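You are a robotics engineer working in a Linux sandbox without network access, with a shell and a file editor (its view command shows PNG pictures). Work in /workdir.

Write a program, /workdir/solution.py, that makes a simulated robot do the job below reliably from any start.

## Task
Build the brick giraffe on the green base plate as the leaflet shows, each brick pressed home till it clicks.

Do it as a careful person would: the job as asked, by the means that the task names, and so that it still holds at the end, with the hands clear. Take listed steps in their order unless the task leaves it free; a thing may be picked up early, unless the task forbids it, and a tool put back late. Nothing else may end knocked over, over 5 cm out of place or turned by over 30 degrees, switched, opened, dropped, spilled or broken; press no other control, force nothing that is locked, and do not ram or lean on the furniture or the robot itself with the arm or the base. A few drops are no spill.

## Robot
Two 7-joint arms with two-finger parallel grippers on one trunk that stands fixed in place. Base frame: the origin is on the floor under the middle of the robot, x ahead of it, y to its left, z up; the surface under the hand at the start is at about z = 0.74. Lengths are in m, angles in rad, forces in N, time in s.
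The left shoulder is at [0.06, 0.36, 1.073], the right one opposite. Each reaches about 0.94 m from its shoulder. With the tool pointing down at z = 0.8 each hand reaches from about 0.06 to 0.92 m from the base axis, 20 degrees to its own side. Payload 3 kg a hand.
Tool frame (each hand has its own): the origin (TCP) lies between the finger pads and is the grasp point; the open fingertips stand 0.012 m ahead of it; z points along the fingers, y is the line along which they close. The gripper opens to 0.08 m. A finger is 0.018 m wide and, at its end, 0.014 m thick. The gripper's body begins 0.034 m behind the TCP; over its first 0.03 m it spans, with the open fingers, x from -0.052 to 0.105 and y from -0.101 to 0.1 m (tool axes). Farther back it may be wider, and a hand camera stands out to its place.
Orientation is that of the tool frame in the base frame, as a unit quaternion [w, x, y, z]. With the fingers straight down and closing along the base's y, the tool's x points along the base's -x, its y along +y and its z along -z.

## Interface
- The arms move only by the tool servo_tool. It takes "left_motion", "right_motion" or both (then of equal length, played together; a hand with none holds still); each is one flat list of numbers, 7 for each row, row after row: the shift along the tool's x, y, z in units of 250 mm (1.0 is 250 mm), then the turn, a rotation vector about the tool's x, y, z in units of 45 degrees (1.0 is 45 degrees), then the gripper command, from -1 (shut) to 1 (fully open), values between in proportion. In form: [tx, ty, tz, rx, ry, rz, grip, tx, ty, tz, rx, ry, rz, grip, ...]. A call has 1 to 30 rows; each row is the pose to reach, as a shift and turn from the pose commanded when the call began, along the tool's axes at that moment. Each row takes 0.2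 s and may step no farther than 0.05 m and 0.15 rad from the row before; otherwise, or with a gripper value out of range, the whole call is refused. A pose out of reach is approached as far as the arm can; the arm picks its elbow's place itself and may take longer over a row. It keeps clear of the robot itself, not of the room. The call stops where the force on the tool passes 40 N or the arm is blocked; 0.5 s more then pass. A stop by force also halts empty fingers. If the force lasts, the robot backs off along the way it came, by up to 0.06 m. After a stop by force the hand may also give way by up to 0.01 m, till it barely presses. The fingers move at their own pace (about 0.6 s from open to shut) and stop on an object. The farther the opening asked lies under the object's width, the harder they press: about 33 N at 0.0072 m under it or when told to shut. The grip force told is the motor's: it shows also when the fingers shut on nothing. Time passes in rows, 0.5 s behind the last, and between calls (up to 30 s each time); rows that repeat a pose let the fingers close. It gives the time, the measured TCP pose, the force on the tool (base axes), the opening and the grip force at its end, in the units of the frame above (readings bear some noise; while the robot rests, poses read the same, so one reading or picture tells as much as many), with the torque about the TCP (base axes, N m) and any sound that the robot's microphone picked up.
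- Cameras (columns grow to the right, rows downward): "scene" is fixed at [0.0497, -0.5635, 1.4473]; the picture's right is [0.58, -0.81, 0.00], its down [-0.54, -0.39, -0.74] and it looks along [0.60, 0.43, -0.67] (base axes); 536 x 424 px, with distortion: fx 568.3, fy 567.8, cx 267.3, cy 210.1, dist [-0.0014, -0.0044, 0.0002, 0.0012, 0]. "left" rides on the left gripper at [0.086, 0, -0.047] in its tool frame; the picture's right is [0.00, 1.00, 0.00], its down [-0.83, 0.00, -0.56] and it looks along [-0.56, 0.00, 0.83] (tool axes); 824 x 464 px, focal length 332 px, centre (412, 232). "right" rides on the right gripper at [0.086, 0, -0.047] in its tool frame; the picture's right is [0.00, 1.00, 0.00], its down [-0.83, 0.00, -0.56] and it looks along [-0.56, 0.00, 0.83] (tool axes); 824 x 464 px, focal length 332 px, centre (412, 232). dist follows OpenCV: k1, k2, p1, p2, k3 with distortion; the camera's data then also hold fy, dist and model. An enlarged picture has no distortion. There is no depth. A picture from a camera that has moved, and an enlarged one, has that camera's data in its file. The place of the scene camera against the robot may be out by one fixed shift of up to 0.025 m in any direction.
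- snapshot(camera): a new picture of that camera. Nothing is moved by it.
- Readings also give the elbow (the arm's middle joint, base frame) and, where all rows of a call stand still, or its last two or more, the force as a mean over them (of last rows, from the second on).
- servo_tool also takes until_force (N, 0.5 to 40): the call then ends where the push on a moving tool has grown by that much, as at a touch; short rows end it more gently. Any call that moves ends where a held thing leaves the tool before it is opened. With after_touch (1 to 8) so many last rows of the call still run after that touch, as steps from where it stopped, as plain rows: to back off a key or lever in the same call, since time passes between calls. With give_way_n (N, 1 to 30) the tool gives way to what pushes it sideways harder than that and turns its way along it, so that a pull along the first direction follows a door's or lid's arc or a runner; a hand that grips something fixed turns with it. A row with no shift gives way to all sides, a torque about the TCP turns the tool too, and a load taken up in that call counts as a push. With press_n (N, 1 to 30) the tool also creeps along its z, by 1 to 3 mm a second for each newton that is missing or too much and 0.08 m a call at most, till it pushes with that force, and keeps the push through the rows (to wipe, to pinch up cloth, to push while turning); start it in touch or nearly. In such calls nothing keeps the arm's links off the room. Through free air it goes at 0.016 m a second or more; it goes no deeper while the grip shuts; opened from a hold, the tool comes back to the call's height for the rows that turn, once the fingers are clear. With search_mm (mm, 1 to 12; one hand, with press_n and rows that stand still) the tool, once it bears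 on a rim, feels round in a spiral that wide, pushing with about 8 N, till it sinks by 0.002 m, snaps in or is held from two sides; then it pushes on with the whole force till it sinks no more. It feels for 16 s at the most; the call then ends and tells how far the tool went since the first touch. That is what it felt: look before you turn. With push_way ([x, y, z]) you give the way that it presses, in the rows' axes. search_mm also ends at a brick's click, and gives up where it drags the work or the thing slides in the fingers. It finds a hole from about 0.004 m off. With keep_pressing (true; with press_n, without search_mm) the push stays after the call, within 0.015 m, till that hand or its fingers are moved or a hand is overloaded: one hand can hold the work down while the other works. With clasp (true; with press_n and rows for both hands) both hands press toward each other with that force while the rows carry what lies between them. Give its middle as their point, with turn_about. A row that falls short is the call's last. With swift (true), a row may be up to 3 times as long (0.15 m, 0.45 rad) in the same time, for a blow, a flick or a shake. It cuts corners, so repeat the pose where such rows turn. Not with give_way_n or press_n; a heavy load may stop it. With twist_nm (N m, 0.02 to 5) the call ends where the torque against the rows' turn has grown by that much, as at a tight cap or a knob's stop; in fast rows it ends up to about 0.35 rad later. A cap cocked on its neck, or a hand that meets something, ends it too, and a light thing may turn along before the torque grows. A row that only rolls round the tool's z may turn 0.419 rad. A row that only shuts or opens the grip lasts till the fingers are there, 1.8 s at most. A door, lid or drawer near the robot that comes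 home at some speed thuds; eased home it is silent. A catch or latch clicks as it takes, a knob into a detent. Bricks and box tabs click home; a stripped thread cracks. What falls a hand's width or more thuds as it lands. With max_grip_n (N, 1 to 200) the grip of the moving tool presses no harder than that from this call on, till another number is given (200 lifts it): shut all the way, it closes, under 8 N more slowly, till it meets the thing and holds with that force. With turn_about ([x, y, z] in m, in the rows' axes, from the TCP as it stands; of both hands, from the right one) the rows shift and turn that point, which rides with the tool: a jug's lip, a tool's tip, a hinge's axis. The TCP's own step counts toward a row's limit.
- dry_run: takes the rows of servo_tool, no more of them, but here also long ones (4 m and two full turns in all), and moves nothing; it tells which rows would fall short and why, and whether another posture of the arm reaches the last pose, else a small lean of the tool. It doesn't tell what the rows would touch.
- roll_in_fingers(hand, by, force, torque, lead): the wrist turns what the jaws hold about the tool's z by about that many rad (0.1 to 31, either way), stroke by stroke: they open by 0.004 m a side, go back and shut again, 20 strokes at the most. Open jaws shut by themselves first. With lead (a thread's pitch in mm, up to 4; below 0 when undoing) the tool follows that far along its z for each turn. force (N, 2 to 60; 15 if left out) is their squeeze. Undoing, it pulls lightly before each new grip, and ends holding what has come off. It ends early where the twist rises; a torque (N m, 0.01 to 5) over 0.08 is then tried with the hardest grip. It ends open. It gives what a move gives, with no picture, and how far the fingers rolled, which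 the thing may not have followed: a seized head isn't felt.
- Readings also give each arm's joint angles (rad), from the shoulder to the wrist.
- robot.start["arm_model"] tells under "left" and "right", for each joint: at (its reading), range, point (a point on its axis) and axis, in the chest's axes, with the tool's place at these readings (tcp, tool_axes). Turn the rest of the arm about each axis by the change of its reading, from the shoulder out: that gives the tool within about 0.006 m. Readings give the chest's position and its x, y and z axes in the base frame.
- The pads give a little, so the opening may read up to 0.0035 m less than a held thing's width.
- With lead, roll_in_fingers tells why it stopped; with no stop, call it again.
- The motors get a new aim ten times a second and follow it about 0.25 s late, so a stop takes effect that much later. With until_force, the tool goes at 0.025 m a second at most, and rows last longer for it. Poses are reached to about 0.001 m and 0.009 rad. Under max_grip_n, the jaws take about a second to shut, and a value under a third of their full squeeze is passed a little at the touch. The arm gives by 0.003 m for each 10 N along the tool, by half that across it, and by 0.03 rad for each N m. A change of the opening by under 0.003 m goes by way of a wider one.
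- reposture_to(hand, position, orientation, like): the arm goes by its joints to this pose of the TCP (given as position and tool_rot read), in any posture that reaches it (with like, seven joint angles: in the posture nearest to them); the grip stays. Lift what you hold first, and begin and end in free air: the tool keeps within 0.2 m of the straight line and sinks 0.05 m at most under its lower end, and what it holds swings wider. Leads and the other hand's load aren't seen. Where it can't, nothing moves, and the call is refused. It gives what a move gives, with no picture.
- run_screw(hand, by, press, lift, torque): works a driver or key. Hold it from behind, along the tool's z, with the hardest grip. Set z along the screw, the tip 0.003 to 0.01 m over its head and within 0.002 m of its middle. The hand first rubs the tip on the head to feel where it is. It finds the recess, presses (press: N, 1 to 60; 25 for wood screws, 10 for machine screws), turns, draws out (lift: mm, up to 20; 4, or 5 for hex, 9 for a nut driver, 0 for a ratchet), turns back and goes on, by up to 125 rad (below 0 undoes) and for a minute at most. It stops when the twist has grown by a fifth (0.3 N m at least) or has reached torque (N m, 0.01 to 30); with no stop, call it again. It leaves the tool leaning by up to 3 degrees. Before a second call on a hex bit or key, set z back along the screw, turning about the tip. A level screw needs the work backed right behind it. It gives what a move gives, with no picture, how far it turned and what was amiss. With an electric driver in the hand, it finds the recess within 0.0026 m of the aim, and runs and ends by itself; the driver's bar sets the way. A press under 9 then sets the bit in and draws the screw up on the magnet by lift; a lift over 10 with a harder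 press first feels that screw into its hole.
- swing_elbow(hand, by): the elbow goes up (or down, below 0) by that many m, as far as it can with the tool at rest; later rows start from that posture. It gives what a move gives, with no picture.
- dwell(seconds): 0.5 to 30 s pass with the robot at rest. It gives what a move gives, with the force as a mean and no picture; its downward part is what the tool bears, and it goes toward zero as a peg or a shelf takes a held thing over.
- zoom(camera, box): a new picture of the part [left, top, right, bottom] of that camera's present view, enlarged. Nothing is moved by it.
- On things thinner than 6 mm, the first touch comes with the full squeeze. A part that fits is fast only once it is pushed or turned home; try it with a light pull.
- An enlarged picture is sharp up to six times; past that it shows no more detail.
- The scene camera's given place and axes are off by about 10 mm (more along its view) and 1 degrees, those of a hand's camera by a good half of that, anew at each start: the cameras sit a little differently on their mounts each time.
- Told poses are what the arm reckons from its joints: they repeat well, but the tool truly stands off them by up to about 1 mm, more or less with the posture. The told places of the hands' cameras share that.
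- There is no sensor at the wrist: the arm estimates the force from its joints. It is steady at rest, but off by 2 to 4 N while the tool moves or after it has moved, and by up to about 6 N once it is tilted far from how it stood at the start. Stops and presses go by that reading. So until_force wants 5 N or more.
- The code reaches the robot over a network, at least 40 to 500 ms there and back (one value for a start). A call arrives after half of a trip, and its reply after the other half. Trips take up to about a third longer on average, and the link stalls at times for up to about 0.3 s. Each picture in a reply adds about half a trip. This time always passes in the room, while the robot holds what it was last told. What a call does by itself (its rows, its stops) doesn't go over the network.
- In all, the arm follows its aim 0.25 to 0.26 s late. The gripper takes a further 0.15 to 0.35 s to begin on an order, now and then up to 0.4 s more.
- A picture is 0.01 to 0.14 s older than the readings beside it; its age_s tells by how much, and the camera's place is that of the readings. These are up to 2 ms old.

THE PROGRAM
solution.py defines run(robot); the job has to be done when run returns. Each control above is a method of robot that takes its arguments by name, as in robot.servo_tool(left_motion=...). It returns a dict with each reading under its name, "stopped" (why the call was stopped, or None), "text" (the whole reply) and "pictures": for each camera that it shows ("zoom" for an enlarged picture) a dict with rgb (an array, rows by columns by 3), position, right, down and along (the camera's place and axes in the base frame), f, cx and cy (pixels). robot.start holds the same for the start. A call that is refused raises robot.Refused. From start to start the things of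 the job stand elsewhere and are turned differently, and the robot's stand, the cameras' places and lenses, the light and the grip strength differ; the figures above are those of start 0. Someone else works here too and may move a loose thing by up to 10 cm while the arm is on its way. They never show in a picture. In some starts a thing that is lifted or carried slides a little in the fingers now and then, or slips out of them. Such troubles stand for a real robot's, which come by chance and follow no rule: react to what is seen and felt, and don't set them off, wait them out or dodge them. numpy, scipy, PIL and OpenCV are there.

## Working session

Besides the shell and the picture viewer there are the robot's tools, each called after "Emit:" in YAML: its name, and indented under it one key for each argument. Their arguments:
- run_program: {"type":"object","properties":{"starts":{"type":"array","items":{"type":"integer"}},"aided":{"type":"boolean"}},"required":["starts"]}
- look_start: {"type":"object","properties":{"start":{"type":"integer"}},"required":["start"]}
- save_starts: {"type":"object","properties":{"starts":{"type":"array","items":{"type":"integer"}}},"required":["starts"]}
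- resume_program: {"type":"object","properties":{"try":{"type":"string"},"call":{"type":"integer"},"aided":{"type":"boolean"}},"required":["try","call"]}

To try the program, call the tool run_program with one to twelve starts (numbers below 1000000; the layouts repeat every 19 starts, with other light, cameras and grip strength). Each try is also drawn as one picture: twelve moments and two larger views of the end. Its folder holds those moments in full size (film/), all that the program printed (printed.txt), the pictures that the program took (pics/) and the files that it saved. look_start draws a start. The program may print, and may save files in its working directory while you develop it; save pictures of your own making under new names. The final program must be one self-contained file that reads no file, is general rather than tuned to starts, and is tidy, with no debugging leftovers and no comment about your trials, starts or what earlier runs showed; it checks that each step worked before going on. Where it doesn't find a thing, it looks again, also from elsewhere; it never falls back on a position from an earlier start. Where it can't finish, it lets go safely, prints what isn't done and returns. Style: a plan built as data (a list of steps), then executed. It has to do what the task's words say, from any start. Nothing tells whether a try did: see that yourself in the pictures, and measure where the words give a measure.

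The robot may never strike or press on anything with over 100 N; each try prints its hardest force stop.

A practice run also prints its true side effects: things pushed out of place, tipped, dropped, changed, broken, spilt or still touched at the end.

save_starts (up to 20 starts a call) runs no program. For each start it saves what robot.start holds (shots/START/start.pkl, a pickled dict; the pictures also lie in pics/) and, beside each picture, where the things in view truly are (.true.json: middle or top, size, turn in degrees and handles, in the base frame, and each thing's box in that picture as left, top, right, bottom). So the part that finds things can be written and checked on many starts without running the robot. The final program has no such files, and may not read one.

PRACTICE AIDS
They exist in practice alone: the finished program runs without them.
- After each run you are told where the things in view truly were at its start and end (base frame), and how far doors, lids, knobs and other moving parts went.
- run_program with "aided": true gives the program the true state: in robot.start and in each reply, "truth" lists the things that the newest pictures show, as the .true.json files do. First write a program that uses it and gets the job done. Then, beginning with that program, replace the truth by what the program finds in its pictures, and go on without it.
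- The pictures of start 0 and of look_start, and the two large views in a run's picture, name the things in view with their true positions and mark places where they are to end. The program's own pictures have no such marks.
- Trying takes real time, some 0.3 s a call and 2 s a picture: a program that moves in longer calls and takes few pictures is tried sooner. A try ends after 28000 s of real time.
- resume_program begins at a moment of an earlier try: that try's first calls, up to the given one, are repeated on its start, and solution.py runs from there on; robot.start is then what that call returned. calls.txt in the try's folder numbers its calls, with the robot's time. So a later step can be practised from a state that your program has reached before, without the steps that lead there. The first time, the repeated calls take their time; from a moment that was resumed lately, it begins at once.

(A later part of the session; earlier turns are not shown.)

```bash
cd /workdir; ls; ls dev dev/src runs; wc -l dev/src/*; cat dev/src/a_shapes.py dev/src/b_vision.py
```

```text
dev
pics
runs
shots
solution.py
start0
dev:
cal.pkl
calzoom.png
dbg.py
exp2.py
exp3.py
exp4.py
explib.py
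geo0.py
hoverz.png
lib.py
m1.png
m2.png
mont.py
o2.txt
simplan.py
src
t1.py
t10.py
t11.py
t2.py
t3.py
t4.py
t5.py
t6.py
t7.py
t8.py
t9.py
top.py

dev/src:
a_shapes.py
b_vision.py
c_find.py
d_hand.py
e_scene.py
f_planner.py
g_builder.py

runs:
002_start7
003_start7
004_start7
005_start7
006_start7
007_start0
007_start12
007_start5
008_start0
008_start1
008_start10
008_start12
008_start13
008_start16
008_start2
008_start3
008_start4
008_start5
008_start6
008_start8
009_start12
  236 dev/src/a_shapes.py
  241 dev/src/b_vision.py
  157 dev/src/c_find.py
  155 dev/src/d_hand.py
  159 dev/src/e_scene.py
  153 dev/src/f_planner.py
  324 dev/src/g_builder.py
 1425 total
"""Builds the leaflet's brick giraffe on the green base plate.

The hand cameras are calibrated on the plate's studs, every brick is found by fitting its edges to
the pictures, and the plan (a list of steps) is carried out brick by brick: look, grip, measure the
brick in the hand against the model built so far, press it home, and check that it sits.
"""
import functools
from collections import Counter, namedtuple
from itertools import islice

import cv2
import numpy as np
from scipy.optimize import least_squares
from scipy.spatial import ConvexHull, cKDTree
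from scipy.spatial.transform import Rotation

# ---------------------------------------------------------------------------------- the bricks

PITCH = 0.016
LAYER = 0.0192
PLATE_THICKNESS = 0.0066
PLAY = 0.00025
STUD_HEIGHT = 0.0042
STUD_RADIUS = 0.00463
BORE_RADIUS = 0.00286
SLOPE_LIP = 0.0067
HORN_RADIUS = 0.0077

# Studs along x, studs along y, and the form. A slope has its studs at -x and falls toward +x.
KINDS = {
    "2x2": (2, 2, "block"),
    "2x3": (3, 2, "block"),
    "2x6": (6, 2, "block"),
    "2x2 slope": (2, 2, "slope"),
    "2x3 slope": (3, 2, "slope"),
    "horn": (1, 1, "round"),
    "plate": (10, 6, "block"),
}

# ------------------------------------------------------------------------------------ the plan

# The leaflet's step, the brick, and its middle in the columns, rows and layers of the view from
# above (column 0 at the tail, row 0 at the bottom), with its turn in degrees and the place along
# its length where the fingers take it so as to press right over what carries it.
Step = namedtuple("Step", "number colour kind column row layer turn grip", defaults=(0, 0.0))
PLAN = [
    Step(2, "black", "2x2", 1.5, 2.5, 0),
    Step(2, "black", "2x2", 5.5, 2.5, 0),
    Step(2, "light green", "2x2", 8.5, 0.5, 0),
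    Step(3, "yellow", "2x2", 1.5, 2.5, 1),
    Step(3, "yellow", "2x2", 5.5, 2.5, 1),
    Step(4, "yellow", "2x2", 1.5, 2.5, 2),
    Step(4, "yellow", "2x2", 5.5, 2.5, 2),
    Step(5, "yellow", "2x6", 3.5, 2.5, 3),
    Step(6, "yellow", "2x2", 5.5, 2.5, 4),
    Step(6, "brown", "2x2", 3.5, 2.5, 4),
    Step(6, "yellow", "2x2 slope", 1.5, 2.5, 4, 180, -0.003),
    Step(7, "brown", "2x2", 5.5, 2.5, 5),
    Step(7, "yellow", "2x2 slope", 3.5, 2.5, 5, 180, -0.003),
    Step(8, "yellow", "2x2", 5.5, 2.5, 6),
    Step(8, "brown", "2x2", 5.5, 2.5, 7),
    Step(9, "yellow", "2x2", 5.5, 2.5, 8),
    Step(9, "yellow", "2x3", 6, 2.5, 9, 0, -0.008),
    Step(10, "yellow", "2x3 slope", 6, 2.5, 10, 0, -0.008),
    Step(11, "black", "horn", 5, 2, 11),
    Step(11, "black", "horn", 5, 3, 11),
]

# --------------------------------------------------------------------- poses (4 x 4 matrices)


def frame(rotation=None, position=(0, 0, 0)):
    T = np.eye(4)
    if rotation is not None:
        T[:3, :3] = rotation
    T[:3, 3] = position
    return T


def shift(x=0.0, y=0.0, z=0.0):
    return frame(None, (x, y, z))


def turn(x=0.0, y=0.0, z=0.0):
    return frame(Rotation.from_rotvec((x, y, z)).as_matrix())


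def upright(x, y, z, yaw):
    return shift(x, y, z) @ turn(z=yaw)


def inverse(T):
    return frame(T[:3, :3].T, -T[:3, :3].T @ T[:3, 3])


def apply(T, points):
    return np.asarray(points) @ T[:3, :3].T + T[:3, 3]


def rotvec(T):
    return Rotation.from_matrix(T[:3, :3]).as_rotvec()


def heading(T):
    """The turn about the vertical, read from the y axis so that a pitch does not matter."""
    return np.arctan2(-T[0, 1], T[1, 1])


def wrap(angle):
    return (angle + np.pi) % (2 * np.pi) - np.pi


def gap(A, B):
    """The level distance between two poses."""
    return np.linalg.norm(A[:2, 3] - B[:2, 3])


def seat(step):
    """The pose of a step's brick (the middle of its foot) in the plate's frame."""
    return upright((step.column - 4.5) * PITCH, (step.row - 2.5) * PITCH,
                   PLATE_THICKNESS + step.layer * LAYER, np.radians(step.turn))


# -------------------------------------------------------------------------------------- shapes

# Edge samples (points, tangents, the length each stands for), convex solids as sets of planes,
# the feet of round bodies, whose outline depends on the view, and the corners of the hull.
Shape = namedtuple("Shape", "points tangents lengths solids rounds corners")


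def solid(corners):
    planes = np.unique(np.round(ConvexHull(corners).equations, 6), axis=0)
    return np.resize(planes, (14, 4))


def box_corners(xs, ys, zs):
    return np.array([(x, y, z) for x in xs for y in ys for z in zs], float)


def circle(x, y, z, radius, count):
    angles = np.arange(count) * 2 * np.pi / count
    out = np.column_stack([np.cos(angles), np.sin(angles), np.zeros(count)])
    return (np.array([x, y, z]) + radius * out, np.cross([0, 0, 1], out),
            np.full(count, 2 * np.pi * radius / count))


def segment(a, b):
    a, b = np.array(a, float), np.array(b, float)
    length = np.linalg.norm(b - a)
    count = max(2, round(length / 0.0025))
    along = (np.arange(count)[:, None] + 0.5) / count
    return a + along * (b - a), np.tile((b - a) / length, (count, 1)), np.full(count, length / count)


def post(x, y, radius, low, high):
    return np.vstack([circle(x, y, z, radius, 12)[0] for z in (low, high)])


def half_size(kind):
    columns, rows, form = KINDS[kind]
    if form == "round":
        return np.array([HORN_RADIUS, HORN_RADIUS])
    return np.array([columns, rows]) * PITCH / 2 - PLAY


@functools.cache
def shape_of(kind):
    columns, rows, form = KINDS[kind]
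    a, b = half_size(kind)
    top = PLATE_THICKNESS if kind == "plate" else LAYER
    if form == "round":
        edges = [circle(0, 0, z, a, 24) for z in (0, top)]
        bodies = [post(0, 0, a, 0, top)]
    else:
        side = [(-a, 0), (a, 0), (a, top), (-a, top)]
        if form == "slope":
            side[2:3] = [(a, SLOPE_LIP), (PITCH - a, top)]
        edges = [segment((x, -b, z), (x, b, z)) for x, z in side]
        edges += [segment((p[0], y, p[1]), (q[0], y, q[1]))
                  for p, q in zip(side, side[1:] + side[:1]) for y in (-b, b)]
        bodies = [np.array([(x, y, z) for x, z in side for y in (-b, b)])]
    for column in range(1 if form == "slope" else columns):
        for row in range(rows):
            x, y = (column - (columns - 1) / 2) * PITCH, (row - (rows - 1) / 2) * PITCH
            edges += [circle(x, y, top, STUD_RADIUS, 12), circle(x, y, top + STUD_HEIGHT, STUD_RADIUS, 12),
                      circle(x, y, top + STUD_HEIGHT, BORE_RADIUS, 10)]
            bodies.append(post(x, y, STUD_RADIUS, top, top + STUD_HEIGHT))
    corners = np.vstack(bodies)
    return Shape(*(np.concatenate(part) for part in zip(*edges)), np.array([solid(c) for c in bodies]),
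                 np.zeros((1 if form == "round" else 0, 3)), corners[ConvexHull(corners).vertices])


def placed(shape, T):
    return Shape(apply(T, shape.points), shape.tangents @ T[:3, :3].T, shape.lengths,
                 shape.solids @ inverse(T), apply(T, shape.rounds), apply(T, shape.corners))


def joined(shapes):
    return Shape(*(np.concatenate(part) for part in zip(*shapes)))


@functools.cache
def model_after(count):
    """The plate with the first count bricks of the plan on it."""
    return joined([shape_of("plate")] + [placed(shape_of(s.kind), seat(s)) for s in PLAN[:count]])


def part_near(shape, point, radius):
    """The shape with only those of its edges that lie near the point."""
    near = np.linalg.norm(shape.points - point, axis=1) < radius
    return shape._replace(points=shape.points[near], tangents=shape.tangents[near],
                          lengths=shape.lengths[near])


def finger_corners(opening):
    """The tip and the shank of both fingers, in the tool's frame."""
    inner, parts = opening / 2, []
    for side in (-1, 1):
        parts.append(box_corners((-0.0098, 0.0098), side * (inner + np.array([0, 0.0148])), (-0.008, 0.0125)))
        parts.append(np.vstack([
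            box_corners((-0.0105, 0.0105), side * (inner + np.array([0, 0.018])), (-0.006,)),
            box_corners((-0.012, 0.012), side * (inner + np.array([0, 0.036])), (-0.04,))]))
    return parts


def unblocked(points, eye, solids):
    """Which of the points no solid hides from the eye."""
    planes = solids.reshape(-1, 4).astype(np.float32)
    height = points.astype(np.float32) @ planes[:, :3].T + (planes[:, 3] + np.float32(1.5e-4))
    rate = (eye - points).astype(np.float32) @ planes[:, :3].T
    rate[rate == 0] = 1e-9
    crossing = (-height / rate).reshape(len(points), *solids.shape[:2])
    entering = rate.reshape(crossing.shape) < 0
    return ~(np.where(entering, crossing, 0).max(2) < np.where(entering, 1, crossing).min(2)).any(1)


# ------------------------------------------------------------------------------------ pictures

Outline = namedtuple("Outline", "points pixels normals lengths")
Fit = namedtuple("Fit", "pose support seen")


class Picture:
    """A hand camera's picture with the camera's pose and what of the hand stands in its way."""

    def __init__(self, data, tool, mount, opening):
        self.rgb = np.asarray(data["rgb"], np.float32)
        self.focal, self.centre = data["f"], np.array([data["cx"], data["cy"]])
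        self.size = np.array(self.rgb.shape[1::-1])
        self.tool, self.camera = tool, tool @ mount
        self.fingers = [apply(tool, c) for c in finger_corners(opening)]
        self.blockers = np.array([solid(c) for c in self.fingers])
        self.smooth = cv2.GaussianBlur(self.rgb, (0, 0), 0.7)
        self.directions = {}

    @property
    def eye(self):
        return self.camera[:3, 3]

    def project(self, points):
        local = apply(inverse(self.camera), points)
        return local[..., :2] / np.maximum(local[..., 2:], 0.005) * self.focal + self.centre

    def on_level(self, pixels, z):
        """Where the pixels' rays meet the level z."""
        flat = (np.asarray(pixels, float) - self.centre) / self.focal
        rays = np.concatenate([flat, np.ones_like(flat[..., :1])], -1) @ self.camera[:3, :3].T
        return self.eye + rays * (z - self.eye[2]) / np.minimum(rays[..., 2:], -0.05)

    def scale(self, point):
        """Pixels to the metre at the point."""
        return self.focal / max((point - self.eye) @ self.camera[:3, 2], 0.02)

    def holds(self, pixels, margin=3):
        return ((pixels >= margin) & (pixels < self.size - margin)).all(-1)

    def silhouette(self, corners):
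        mask = np.zeros(self.size[::-1], np.uint8)
        hull = cv2.convexHull(np.round(self.project(corners) * 8).astype(np.int32))
        return cv2.fillConvexPoly(mask, hull, 1, shift=3) > 0

    def free(self):
        """The pixels that the fingers leave free."""
        return ~grown(np.any([self.silhouette(c) for c in self.fingers], 0), round(self.focal / 40))

    def edge_directions(self, shrink):
        """For each pixel the doubled angle of its edge, as a vector no longer than 1."""
        if shrink not in self.directions:
            image = cv2.resize(self.smooth, None, fx=1 / shrink, fy=1 / shrink, interpolation=cv2.INTER_AREA)
            gx, gy = (cv2.Sobel(image, -1, dx, 1 - dx) / 8 for dx in (1, 0))
            xx, yy, xy = (gx * gx).sum(2), (gy * gy).sum(2), (gx * gy).sum(2)
            floor = 4 * np.percentile(xx + yy, 40) + 4
            self.directions[shrink] = np.dstack([xx - yy, 2 * xy]) / (xx + yy + floor)[..., None]
        return self.directions[shrink]

    def outline(self, shape, T, blockers=()):
        """The edges of the shape at pose T that this picture should show."""
        eye = apply(inverse(T), self.eye)
        edges = [shape[:3]]
        for foot in shape.rounds:
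            across = np.cross(eye - foot, [0, 0, 1])
            across *= HORN_RADIUS / np.linalg.norm(across)
            edges += [segment(foot + s * across, foot + s * across + [0, 0, LAYER]) for s in (-1, 1)]
        points, tangents, lengths = (np.concatenate(part) for part in zip(*edges))
        keep = self.holds(self.project(apply(T, points)))
        solids = np.concatenate([shape.solids] + [b @ T for b in (self.blockers, *blockers)])
        keep[keep] = unblocked(points[keep], eye, solids)
        world = apply(T, points[keep])
        pixels = self.project(world)
        along = self.project(world + 1e-4 * tangents[keep] @ T[:3, :3].T) - pixels
        span = np.linalg.norm(along, axis=1) + 1e-9
        seen = lengths[keep] * np.minimum(span / 1e-4 / self.scale(T[:3, 3] + shape.points.mean(0) @ T[:3, :3].T), 1)
        return Outline(world, pixels, along[:, ::-1] * [1, -1] / span[:, None], seen)

    def nearest_edges(self, outline, reach):
        """How far along its normal each sample finds an edge, in pixels, and that edge's contrast."""
        steps = np.arange(-np.ceil(reach) - 1, np.ceil(reach) + 1.25, 0.5)
        profile = 0
        for aside in (-1.2, 0, 1.2):
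            start = outline.pixels + aside * outline.normals[:, ::-1] * [1, -1]
            grid = (start[:, None] + steps[:, None] * outline.normals[:, None]).astype(np.float32)
            profile = profile + cv2.remap(self.smooth, grid, None, cv2.INTER_CUBIC, None, cv2.BORDER_REPLICATE) / 3
        slope, steps = np.linalg.norm(profile[:, 2:] - profile[:, :-2], axis=2), steps[2:-2]
        before, here, after = slope[:, :-2], slope[:, 1:-1], slope[:, 2:]
        merit = np.where((here > before) & (here >= after), here * np.exp(-1.4 * (steps / reach) ** 2), 0)
        best = np.arange(len(merit)), merit.argmax(1)
        bend = np.minimum(before[best] - 2 * here[best] + after[best], -1e-6)
        offset = steps[best[1]] + np.clip(0.25 * (before[best] - after[best]) / bend, -0.25, 0.25)
        return offset, np.where(merit[best] > 0, here[best], 0)

    def support(self, outline):
        """How well the picture bears the outline out: about 0 by chance, toward 1 at best."""
        if len(outline.pixels) < 10:
            return 0.0
        shrink = self.shrink_for(outline.points.mean(0), 4000)
        grid = ((outline.pixels[:, None] + 0.5) / shrink - 0.5).astype(np.float32)
        found = cv2.remap(self.edge_directions(shrink), grid, None, cv2.INTER_LINEAR)[:, 0]
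        return float(np.average((found * doubled(outline.normals)).sum(1), weights=outline.lengths + 1e-9))

    def shrink_for(self, point, scale):
        return max(1, round(self.scale(point) / scale))


def grown(mask, radius):
    disc = cv2.getStructuringElement(cv2.MORPH_ELLIPSE, (2 * radius + 1, 2 * radius + 1))
    return cv2.dilate(mask.astype(np.uint8), disc) > 0


def doubled(normals):
    return np.column_stack([normals[:, 0] ** 2 - normals[:, 1] ** 2, 2 * normals[:, 0] * normals[:, 1]])


# ---------------------------------------------------------------- fitting shapes to pictures

# How far a fit may plausibly stray from its first guess: turns about x, y, z, shifts along them.
STANDING = np.array([1e-5, 1e-5, 0.2, 0.02, 0.02, 0.003])
LYING = np.array([0.005, 0.005, 0.2, 0.02, 0.02, 0.01])
ANYHOW = np.array([0.1, 0.1, 0.1, 0.01, 0.01, 0.01])


def match(picture, shape, T, radius, blockers=()):
    """Slides the outline over the picture; gives its best merit and the level shift that it takes."""
    outline = picture.outline(shape, T, blockers)
    if len(outline.pixels) < 10:
        return -np.inf, T
    middle = outline.points.mean(0)
    shrink = picture.shrink_for(middle, 1500)
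    reach = int(np.ceil(radius * picture.scale(middle) / shrink))
    key = shrink, reach
    if key not in picture.directions:
        soft = cv2.GaussianBlur(picture.edge_directions(shrink), (0, 0), 0.6)
        picture.directions[key] = np.pad(soft, ((reach, reach + 2), (reach, reach + 2), (0, 0)))
    side = 2 * reach + 1
    windows = np.lib.stride_tricks.sliding_window_view(picture.directions[key], (side, side), (0, 1))
    u, v = np.round((outline.pixels + 0.5) / shrink - 0.5).astype(int).T
    weights = (doubled(outline.normals) * outline.lengths[:, None]).astype(np.float32)
    merit = sum(np.tensordot(weights[k:k + 200], windows[v[k:k + 200], u[k:k + 200]], 2)
                for k in range(0, len(u), 200))
    row, column = np.unravel_index(merit.argmax(), merit.shape)
    pixel = picture.project(middle) + shrink * (np.array([column, row]) - reach)
    return merit.max() - 0.2 * outline.lengths.sum(), shift(*picture.on_level(pixel, middle[2]) - middle) @ T


def refine(picture, shape, start, freedom, blockers=(), reaches=(1.5, 1.2, 0.8, 0.5, 0.4, 0.4), prior=None):
    """Moves the shape till its edges lie on the picture's; reaches are in mm."""
    T, prior = start, start if prior is None else prior
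    for reach in reaches:
        outline = picture.outline(shape, T, blockers)
        if len(outline.pixels) < 10:
            return Fit(T, 0.0, 0.0)
        pixels = max(reach * 1e-3 * picture.scale(outline.points.mean(0)), 1.3)
        offset, contrast = picture.nearest_edges(outline, pixels)
        local = apply(inverse(picture.camera), outline.points)
        pull = np.column_stack([outline.normals, -(outline.normals * local[:, :2]).sum(1) / local[:, 2]])
        pull = pull * picture.focal / local[:, 2:] @ picture.camera[:3, :3].T
        jacobian = np.hstack([np.cross(outline.points - T[:3, 3], pull), pull])
        trust = contrast ** 2 / (contrast ** 2 + 8.0 ** 2) * np.minimum(outline.lengths / 0.0015, 1)
        strayed = np.concatenate([rotvec(T @ inverse(prior)), T[:3, 3] - prior[:3, 3]])
        change, spread = np.zeros(6), max(0.3 * pixels, 0.35)
        for _ in range(5):
            weights = trust / (spread ** 2 + (offset - jacobian @ change) ** 2)
            change = np.linalg.solve(jacobian.T * weights @ jacobian + np.diag(freedom ** -2.0),
                                     jacobian.T * weights @ offset - strayed / freedom ** 2)
        T = frame((turn(*change[:3]) @ T)[:3, :3], T[:3, 3] + change[3:])
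    outline = picture.outline(shape, T, blockers)
    return Fit(T, picture.support(outline), outline.lengths.sum())


def merit_of(fit):
    return (fit.support - 0.3) * fit.seen


def locate(picture, shape, guesses, radius, freedom=STANDING, blockers=(), tries=2):
    """The best fit of the shape within the radius round any of the guessed poses."""
    matches = sorted((match(picture, shape, T, radius, blockers) for T in guesses), key=lambda m: -m[0])
    fits = [refine(picture, shape, match(picture, shape, T, 0.003, blockers)[1], freedom, blockers)
            for _, T in matches[:tries]]
    return max(fits, key=merit_of)


def on_right_studs(picture, model, fit, freedom, blockers=()):
    """The fit, or one some studs aside if that does better: rows of studs all look alike."""
    for _ in range(4):
        poses = [fit.pose @ shift(x * PITCH, y * PITCH) for x, y in ((1, 0), (-1, 0), (0, 1), (0, -1))]
        pose = max(poses, key=lambda T: picture.support(picture.outline(model, T, blockers)))
        other = refine(picture, model, pose, freedom, blockers)
        if other.support <= fit.support:
            break
        fit = other
    return fit


def turned(T, angles):
    return [frame((turn(z=a) @ T)[:3, :3], T[:3, 3]) for a in angles]


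# ------------------------------------------------------------------------------------- colours

# The range of hue (degrees), saturation and brightness, with the tray's grey taken as white.
COLOURS = {
    "yellow": ((28, 52), (0.64, 1), (0.25, 9)),
    "light green": ((62, 100), (0.42, 1), (0.2, 9)),
    "green": ((115, 160), (0.3, 1), (0.08, 9)),
    "brown": ((5, 29), (0.26, 0.75), (0.08, 0.6)),
    "black": ((0, 360), (0, 0.25), (0, 0.34)),
    "grey": ((0, 360), (0, 0.14), (0.45, 9)),
    "wood": ((25, 55), (0.2, 0.6), (0.35, 9)),
}


def grey_of(picture):
    """The colour of the bright, least coloured part of the picture."""
    pixels = picture.smooth[picture.free][::7]
    pixels = pixels[pixels.max(1) > np.median(pixels.max(1))]
    saturation = 1 - pixels.min(1) / pixels.max(1)
    return np.median(pixels[saturation <= np.percentile(saturation, 20)], 0)


def colour_masks(picture, tint):
    balanced = picture.smooth / np.float32(tint)
    hsv = cv2.cvtColor(balanced / np.percentile(balanced[picture.free][::7].max(1), 70), cv2.COLOR_RGB2HSV)
    return {name: (cv2.inRange(hsv, *np.transpose(np.float32(ranges))) > 0) & picture.free
            for name, ranges in COLOURS.items()}


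def blobs(mask):
    """The pixels of each patch of the mask, largest first."""
    count, labels, stats, _ = cv2.connectedComponentsWithStats(mask.astype(np.uint8))
    return [np.argwhere(labels == k)[:, ::-1] for k in 1 + np.argsort(-stats[1:, 4]) if stats[k, 4] > 30]


def tidy(mask):
    mask = cv2.morphologyEx(mask.astype(np.uint8), cv2.MORPH_OPEN, np.ones((3, 3)))
    return cv2.morphologyEx(mask, cv2.MORPH_CLOSE, np.ones((5, 5))) > 0
```

```bash
cd /workdir; cat dev/src/c_find.py dev/src/d_hand.py
```

```text
# ------------------------------------------------------------------------------ finding things

TABLE = 0.74
WORKSPACE = np.array([[0.15, -0.8], [1.05, 0.8]])


class Brick:
    """A loose brick; its kind is None where a patch of its colour fits no brick that stands."""

    def __init__(self, colour, kind, pose, merit=0.0):
        self.colour, self.kind, self.pose, self.merit = colour, kind, pose, merit
        self.checked = False


def symmetry(kind):
    """The least turn that brings the brick into itself."""
    columns, rows, form = KINDS[kind]
    return 2 * np.pi if form == "slope" else np.pi / 2 if columns == rows else np.pi


def all_turns(kind):
    if kind == "horn":
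        return [0.0]
    return np.arange(0, symmetry(kind), 0.0022 / np.linalg.norm(half_size(kind)))


def filled(picture, masks, colour, corners):
    """The share of a body's silhouette that has the colour."""
    inside = picture.silhouette(corners) & picture.free
    return masks[colour][inside].mean() if inside.any() else 0.0


def identify(picture, masks, colour, pixels, floor):
    """The standing brick that best explains a patch of colour, or None."""
    patch = picture.on_level(pixels, floor + LAYER / 2)
    extent = max(cv2.minAreaRect(patch[:, :2].astype(np.float32))[1])
    guess, best = upright(*patch.mean(0)[:2], floor, 0), None
    for kind in {step.kind for step in PLAN if step.colour == colour}:
        length = 2 * half_size(kind)[0]
        if length > 1.3 * extent:
            continue
        shape = shape_of(kind)
        radius = np.clip((extent - length) / 2, 0.008, 0.04)
        fit = locate(picture, shape, turned(guess, all_turns(kind)), radius)
        corners = apply(fit.pose, shape.corners)
        share = filled(picture, masks, colour, corners)
        whole = picture.holds(picture.project(corners), 0).all()
        if kind == "horn" and picture.silhouette(corners).sum() < 0.4 * len(pixels):
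            continue
        if whole and fit.support > 0.45 and share > 0.4 and (best is None or merit_of(fit) > best.merit):
            best = Brick(colour, kind, fit.pose, merit_of(fit))
    return best


def find_bricks(picture, masks, level):
    """All bricks, and other patches of their colours, that the picture shows from steeply above;
    level gives the height of the ground under a point."""
    found = []
    for colour in {step.colour for step in PLAN}:
        left = tidy(masks[colour])
        waiting = blobs(left)
        while waiting:
            pixels = waiting.pop()
            floor = level(picture.on_level(pixels.mean(0), TABLE + LAYER))
            middle = picture.on_level(pixels.mean(0), floor + LAYER / 2)
            offset = middle - picture.eye
            area = len(pixels) / picture.scale(middle) ** 2
            least = 0.00012 if colour == "black" else 0.0004
            if (not least < area < 0.009 or np.linalg.norm(offset[:2]) > -1.1 * offset[2]
                    or (middle[:2] < WORKSPACE[0]).any() or (middle[:2] > WORKSPACE[1]).any()):
                continue
            brick = identify(picture, masks, colour, pixels, floor)
            if brick is None:
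                if picture.holds(pixels, 2).all():
                    found.append(Brick(colour, None, shift(*middle[:2], floor)))
                continue
            found.append(brick)
            rest = np.zeros_like(left)
            rest[pixels[:, 1], pixels[:, 0]] = True
            rest &= ~grown(picture.silhouette(apply(brick.pose, shape_of(brick.kind).corners)), 2)
            if rest.sum() < 0.9 * len(pixels):
                waiting += blobs(tidy(rest))
    return found


def find_plate(picture, masks, floor, model):
    """The fit of the plate, with what is built on it, to the picture's green, or None."""
    fits = []
    for pixels in blobs(grown(tidy(masks["green"]), 2))[:3]:
        patch = picture.on_level(pixels, floor + PLATE_THICKNESS)[:, :2]
        middle, sides, angle = cv2.minAreaRect(patch.astype(np.float32))
        if 0.13 < max(sides) < 0.22 and 0.07 < min(sides) < 0.14:
            guess = upright(*middle, floor, np.radians(angle + 90 * (sides[0] < sides[1])))
            angles = [a + half for a in np.radians(np.arange(-4.5, 5, 1.5)) for half in (0, np.pi)]
            fit = locate(picture, model, turned(guess, angles), 0.012, LYING)
            fits.append(on_right_studs(picture, model, fit, LYING))
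    fits = [fit for fit in fits if fit.support > 0.4]
    return max(fits, key=merit_of) if fits else None


def find_tray(pictures, masks, plate):
    """The pose of the middle of the tray's floor and its half sides, or None."""
    floor, border = plate[2, 3], []
    for picture, mask in zip(pictures, masks):
        patches = [(picture.on_level(p[::5], floor), p) for p in blobs(tidy(mask["grey"]))[:6]]
        near = [(np.linalg.norm(points - plate[:3, 3], axis=1) < 0.14).sum() for points, _ in patches]
        if not near or max(near) < 100:
            continue
        pixels = patches[np.argmax(near)][1]
        inside = np.zeros_like(mask["grey"])
        inside[pixels[:, 1], pixels[:, 0]] = True
        edge = inside & grown(~inside, 1) & grown(tidy(mask["wood"]) & ~grown(mask["yellow"], 4), 4)
        points = picture.on_level(np.argwhere(edge)[:, ::-1], floor)
        border.append(points[np.linalg.norm(points - picture.eye, axis=1) < 0.65, :2])
    if sum(map(len, border)) < 300:
        return None
    border = np.vstack(border)

    def best_sides(yaw):
        local = border @ turn(z=yaw)[:2, :2]
        sides, votes = [], 0
        for values, middle in zip(local.T, plate[:2, 3] @ turn(z=yaw)[:2, :2]):
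            for sign in (-1, 1):
                counts, bins = np.histogram(sign * (values - middle), np.arange(0.04, 0.8, 0.002))
                counts = np.convolve(counts, [1, 2, 1], "same")
                sides.append(middle + sign * (bins[counts.argmax()] + 0.001))
                votes += counts.max()
        return votes, yaw, np.reshape(sides, (2, 2))

    _, yaw, sides = max((best_sides(a) for a in np.radians(np.arange(-40, 40, 0.25))), key=lambda found: found[0])
    return turn(z=yaw) @ shift(*sides.mean(1), floor), np.diff(sides)[:, 0] / 2


def find_leaflet(pictures, masks, tray, half):
    """The pose of the middle of the leaflet's foot behind the tray and its half width, or None."""
    xs, ys = half[0] + np.arange(0.012, 0.2, 0.002), np.arange(-half[1] - 0.2, half[1] + 0.2, 0.004)
    grid = apply(tray, box_corners(xs, ys, (0,))).reshape(len(xs), len(ys), 3)
    foot = []
    for picture, mask in zip(pictures, masks):
        pixels = picture.project(grid).astype(np.float32)
        paper = cv2.remap(tidy(mask["grey"]).astype(np.uint8), pixels, None, cv2.INTER_NEAREST) > 0
        foot += [grid[paper[:, k].argmax(), k, :2] for k in range(len(ys)) if paper[1:, k].any() and not paper[0, k]]
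    if len(foot) < 40:
        return None
    foot, lines = np.array(foot), []
    for yaw in heading(tray) + np.radians(np.arange(-30, 30, 0.5)):
        depth, along = (foot @ turn(z=yaw)[:2, :2]).T
        counts, bins = np.histogram(depth, np.arange(depth.min(), depth.max() + 0.012, 0.004))
        middle = bins[np.convolve(counts, [1, 1, 1], "same").argmax()] + 0.002
        on_line = abs(depth - middle) < 0.006
        lines.append((on_line.sum(), yaw, np.median(depth[on_line]), np.percentile(along[on_line], [1, 99])))
    _, yaw, depth, ends = max(lines, key=lambda line: line[0])
    if ends[1] - ends[0] < 0.25:
        return None
    return turn(z=yaw) @ shift(depth, ends.mean(), tray[2, 3]), (ends[1] - ends[0]) / 2 + 0.01


# ----------------------------------------------------------------------------------- the hands

DOWN = frame(np.diag([-1.0, 1.0, -1.0]))
WIDE_OPEN = 0.08
WRIST_BACK, WRIST_ASIDE = 0.207, 0.088
LONGEST_STRETCH = 0.706
WRIST_MIDDLE, WRIST_RANGE = 1.05, 2.55


class Trouble(Exception):
    """A step went wrong in a way that a fresh look and another try may mend."""


class Hand:
    """One arm with its gripper and camera; poses are those of the tool in the base frame."""

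    def __init__(self, robot, side, readings):
        self.robot, self.side, self.readings = robot, side, readings
        self.sign = 1 if side == "left" else -1
        self.shoulder = np.array(robot.start["arm_model"][side]["point"][0]) + readings["chest position"]
        told = robot.start["pictures"][side]
        axes = Rotation.from_matrix(np.column_stack([told["right"], told["down"], told["along"]]))
        self.mount = inverse(self.tool) @ frame(axes.as_matrix(), told["position"])
        self.size = np.array(told["rgb"].shape[1::-1])
        self.lens = {name: told[name] for name in ("f", "cx", "cy")}
        self.asked_opening = WIDE_OPEN
        self.tint = np.ones(3)

    def read(self, name):
        return self.readings[f"{self.side}_{name}"]

    @property
    def tool(self):
        w, x, y, z = self.read("tool_rot")
        return frame(Rotation.from_quat([x, y, z, w]).as_matrix(), self.read("position"))

    @property
    def opening(self):
        return self.read("opening")

    def play(self, poses, **options):
        """Plays the poses as rows of one call."""
        back, rows = inverse(self.tool), []
        for T in poses:
            step = back @ T
            rows += [*step[:3, 3] / 0.25, *rotvec(step) / (np.pi / 4), 2 * self.asked_opening / WIDE_OPEN - 1]
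        try:
            reply = self.robot.servo_tool(**{f"{self.side}_motion": [float(v) for v in rows]}, **options)
        except self.robot.Refused as refusal:
            raise Trouble(f"a move was refused: {refusal}") from None
        self.readings.update(reply)
        return reply

    def twist_between(self, A, B):
        """The turn about the vertical from A to B that keeps the last joint in its range."""
        return self.wrist_angle(B) - self.wrist_angle(A) + self.bearing(B) - self.bearing(A)

    def bearing(self, T):
        return np.arctan2(*(T[:2, 3] - self.shoulder[:2])[::-1])

    def wrist_angle(self, T):
        """The tool's heading against the arm's, from the middle of the wrist's range."""
        return wrap(heading(T) - self.bearing(T) + self.sign * WRIST_MIDDLE)

    def wrist(self, T):
        """Where the forearm ends when the tool is at T."""
        above = apply(T, (0, 0, -WRIST_BACK))
        back = self.shoulder - above
        back -= (back @ T[:3, 2]) * T[:3, 2]
        return above + WRIST_ASIDE * back / np.linalg.norm(back)

    def stretch(self, T):
        return np.linalg.norm(self.wrist(T) - self.shoulder)

    def reaches(self, T):
        return self.stretch(T) < LONGEST_STRETCH and abs(self.wrist_angle(T)) < WRIST_RANGE

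    def within_reach(self, T):
        """The pose, drawn toward the shoulder as far as it takes to reach it."""
        while self.stretch(T) > LONGEST_STRETCH and gap(T, shift(*self.shoulder)) > 0.3:
            T = shift(*-0.004 * turn(z=self.bearing(T))[:3, 0]) @ T
        return T

    def viewpoint(self, point, yaw, tilt, distance):
        """The pose from which the camera looks at the point; a tilt makes it look more steeply."""
        return upright(*point, yaw) @ turn(y=tilt) @ DOWN @ shift(*-apply(self.mount, (0, 0, distance)))

    def path(self, start, goal, pace=0.04):
        """Evenly spaced poses from start (left out) to goal."""
        twist = self.twist_between(start, goal)
        lean = rotvec(inverse(turn(z=twist) @ start) @ goal)
        way = goal[:3, 3] - start[:3, 3]
        count = 1 + int(max(np.linalg.norm(way) / pace, (abs(twist) + np.linalg.norm(lean)) / 0.14))
        return [frame((turn(z=s * twist) @ start @ turn(*s * lean))[:3, :3], start[:3, 3] + s * way)
                for s in np.arange(1, count + 1) / count]

    def move(self, *goals, pace=0.04, **options):
        """Goes through the goals in straight lines, with a short rest at each."""
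        poses = [self.tool]
        for goal in goals:
            poses += self.path(poses[-1], goal, pace) + [goal]
        for k in range(1, len(poses), 30):
            reply = self.play(poses[k:k + 30], **options)
            if reply["stopped"]:
                break
        return reply

    def settle(self, goal, tolerance=0.00025):
        """Corrects the small errors that a move leaves."""
        for _ in range(3):
            error = inverse(self.tool) @ goal
            if np.linalg.norm(error[:2, 3]) < tolerance and np.linalg.norm(rotvec(error)) < 0.006:
                break
            self.play([goal, goal])

    def shut(self):
        self.asked_opening = 0
        self.play([self.tool])

    def let_go(self, opening):
        """Opens the fingers and then draws them up."""
        self.asked_opening = min(opening, WIDE_OPEN)
        self.play([self.tool] + self.path(self.tool, shift(z=0.045) @ self.tool, pace=0.02))

    def look(self, points=None):
        """A new picture: of the whole view, or enlarged round the points."""
        if points is None:
            data = self.robot.snapshot(camera=self.side)["pictures"][self.side]
        else:
            local = apply(inverse(self.tool @ self.mount), points)
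            pixels = local[:, :2] / np.maximum(local[:, 2:], 0.01) * self.lens["f"] + [self.lens["cx"], self.lens["cy"]]
            low, high = np.clip([pixels.min(0), pixels.max(0)], 0, self.size)
            size = np.floor(self.size * np.clip(((high - low) / self.size).max(), 0.2, 0.95))
            corner = np.round(np.clip((low + high - size) / 2, 0, self.size - size))
            box = [int(v) for v in (*corner, *(corner + size))]
            data = self.robot.zoom(camera=self.side, box=box)["pictures"]["zoom"]
        return Picture(data, self.tool, self.mount, self.opening)


def solve_mount(mount, sightings, floor):
    """The camera's mount and the plate's pose that best agree with (tool pose, plate in camera) pairs."""
    def unpack(x):
        return mount @ shift(*x[:3]) @ turn(*x[3:6]), upright(*x[6:])

    def errors(x):
        camera, plate = unpack(x)
        misfits = [inverse(plate) @ tool @ camera @ seen for tool, seen in sightings]
        return np.concatenate([np.r_[m[:3, 3] / 0.0003, rotvec(m) / 0.002] for m in misfits]
                              + [x[:3] / 0.006, x[3:6] / 0.01, (x[8:9] - floor) / 0.0007])

    first = sightings[0][0] @ mount @ sightings[0][1]
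    result = least_squares(errors, np.r_[np.zeros(6), first[:3, 3], heading(first)], loss="soft_l1", x_scale=0.01)
    return *unpack(result.x), np.sqrt(np.mean(result.fun[:-7] ** 2))
```

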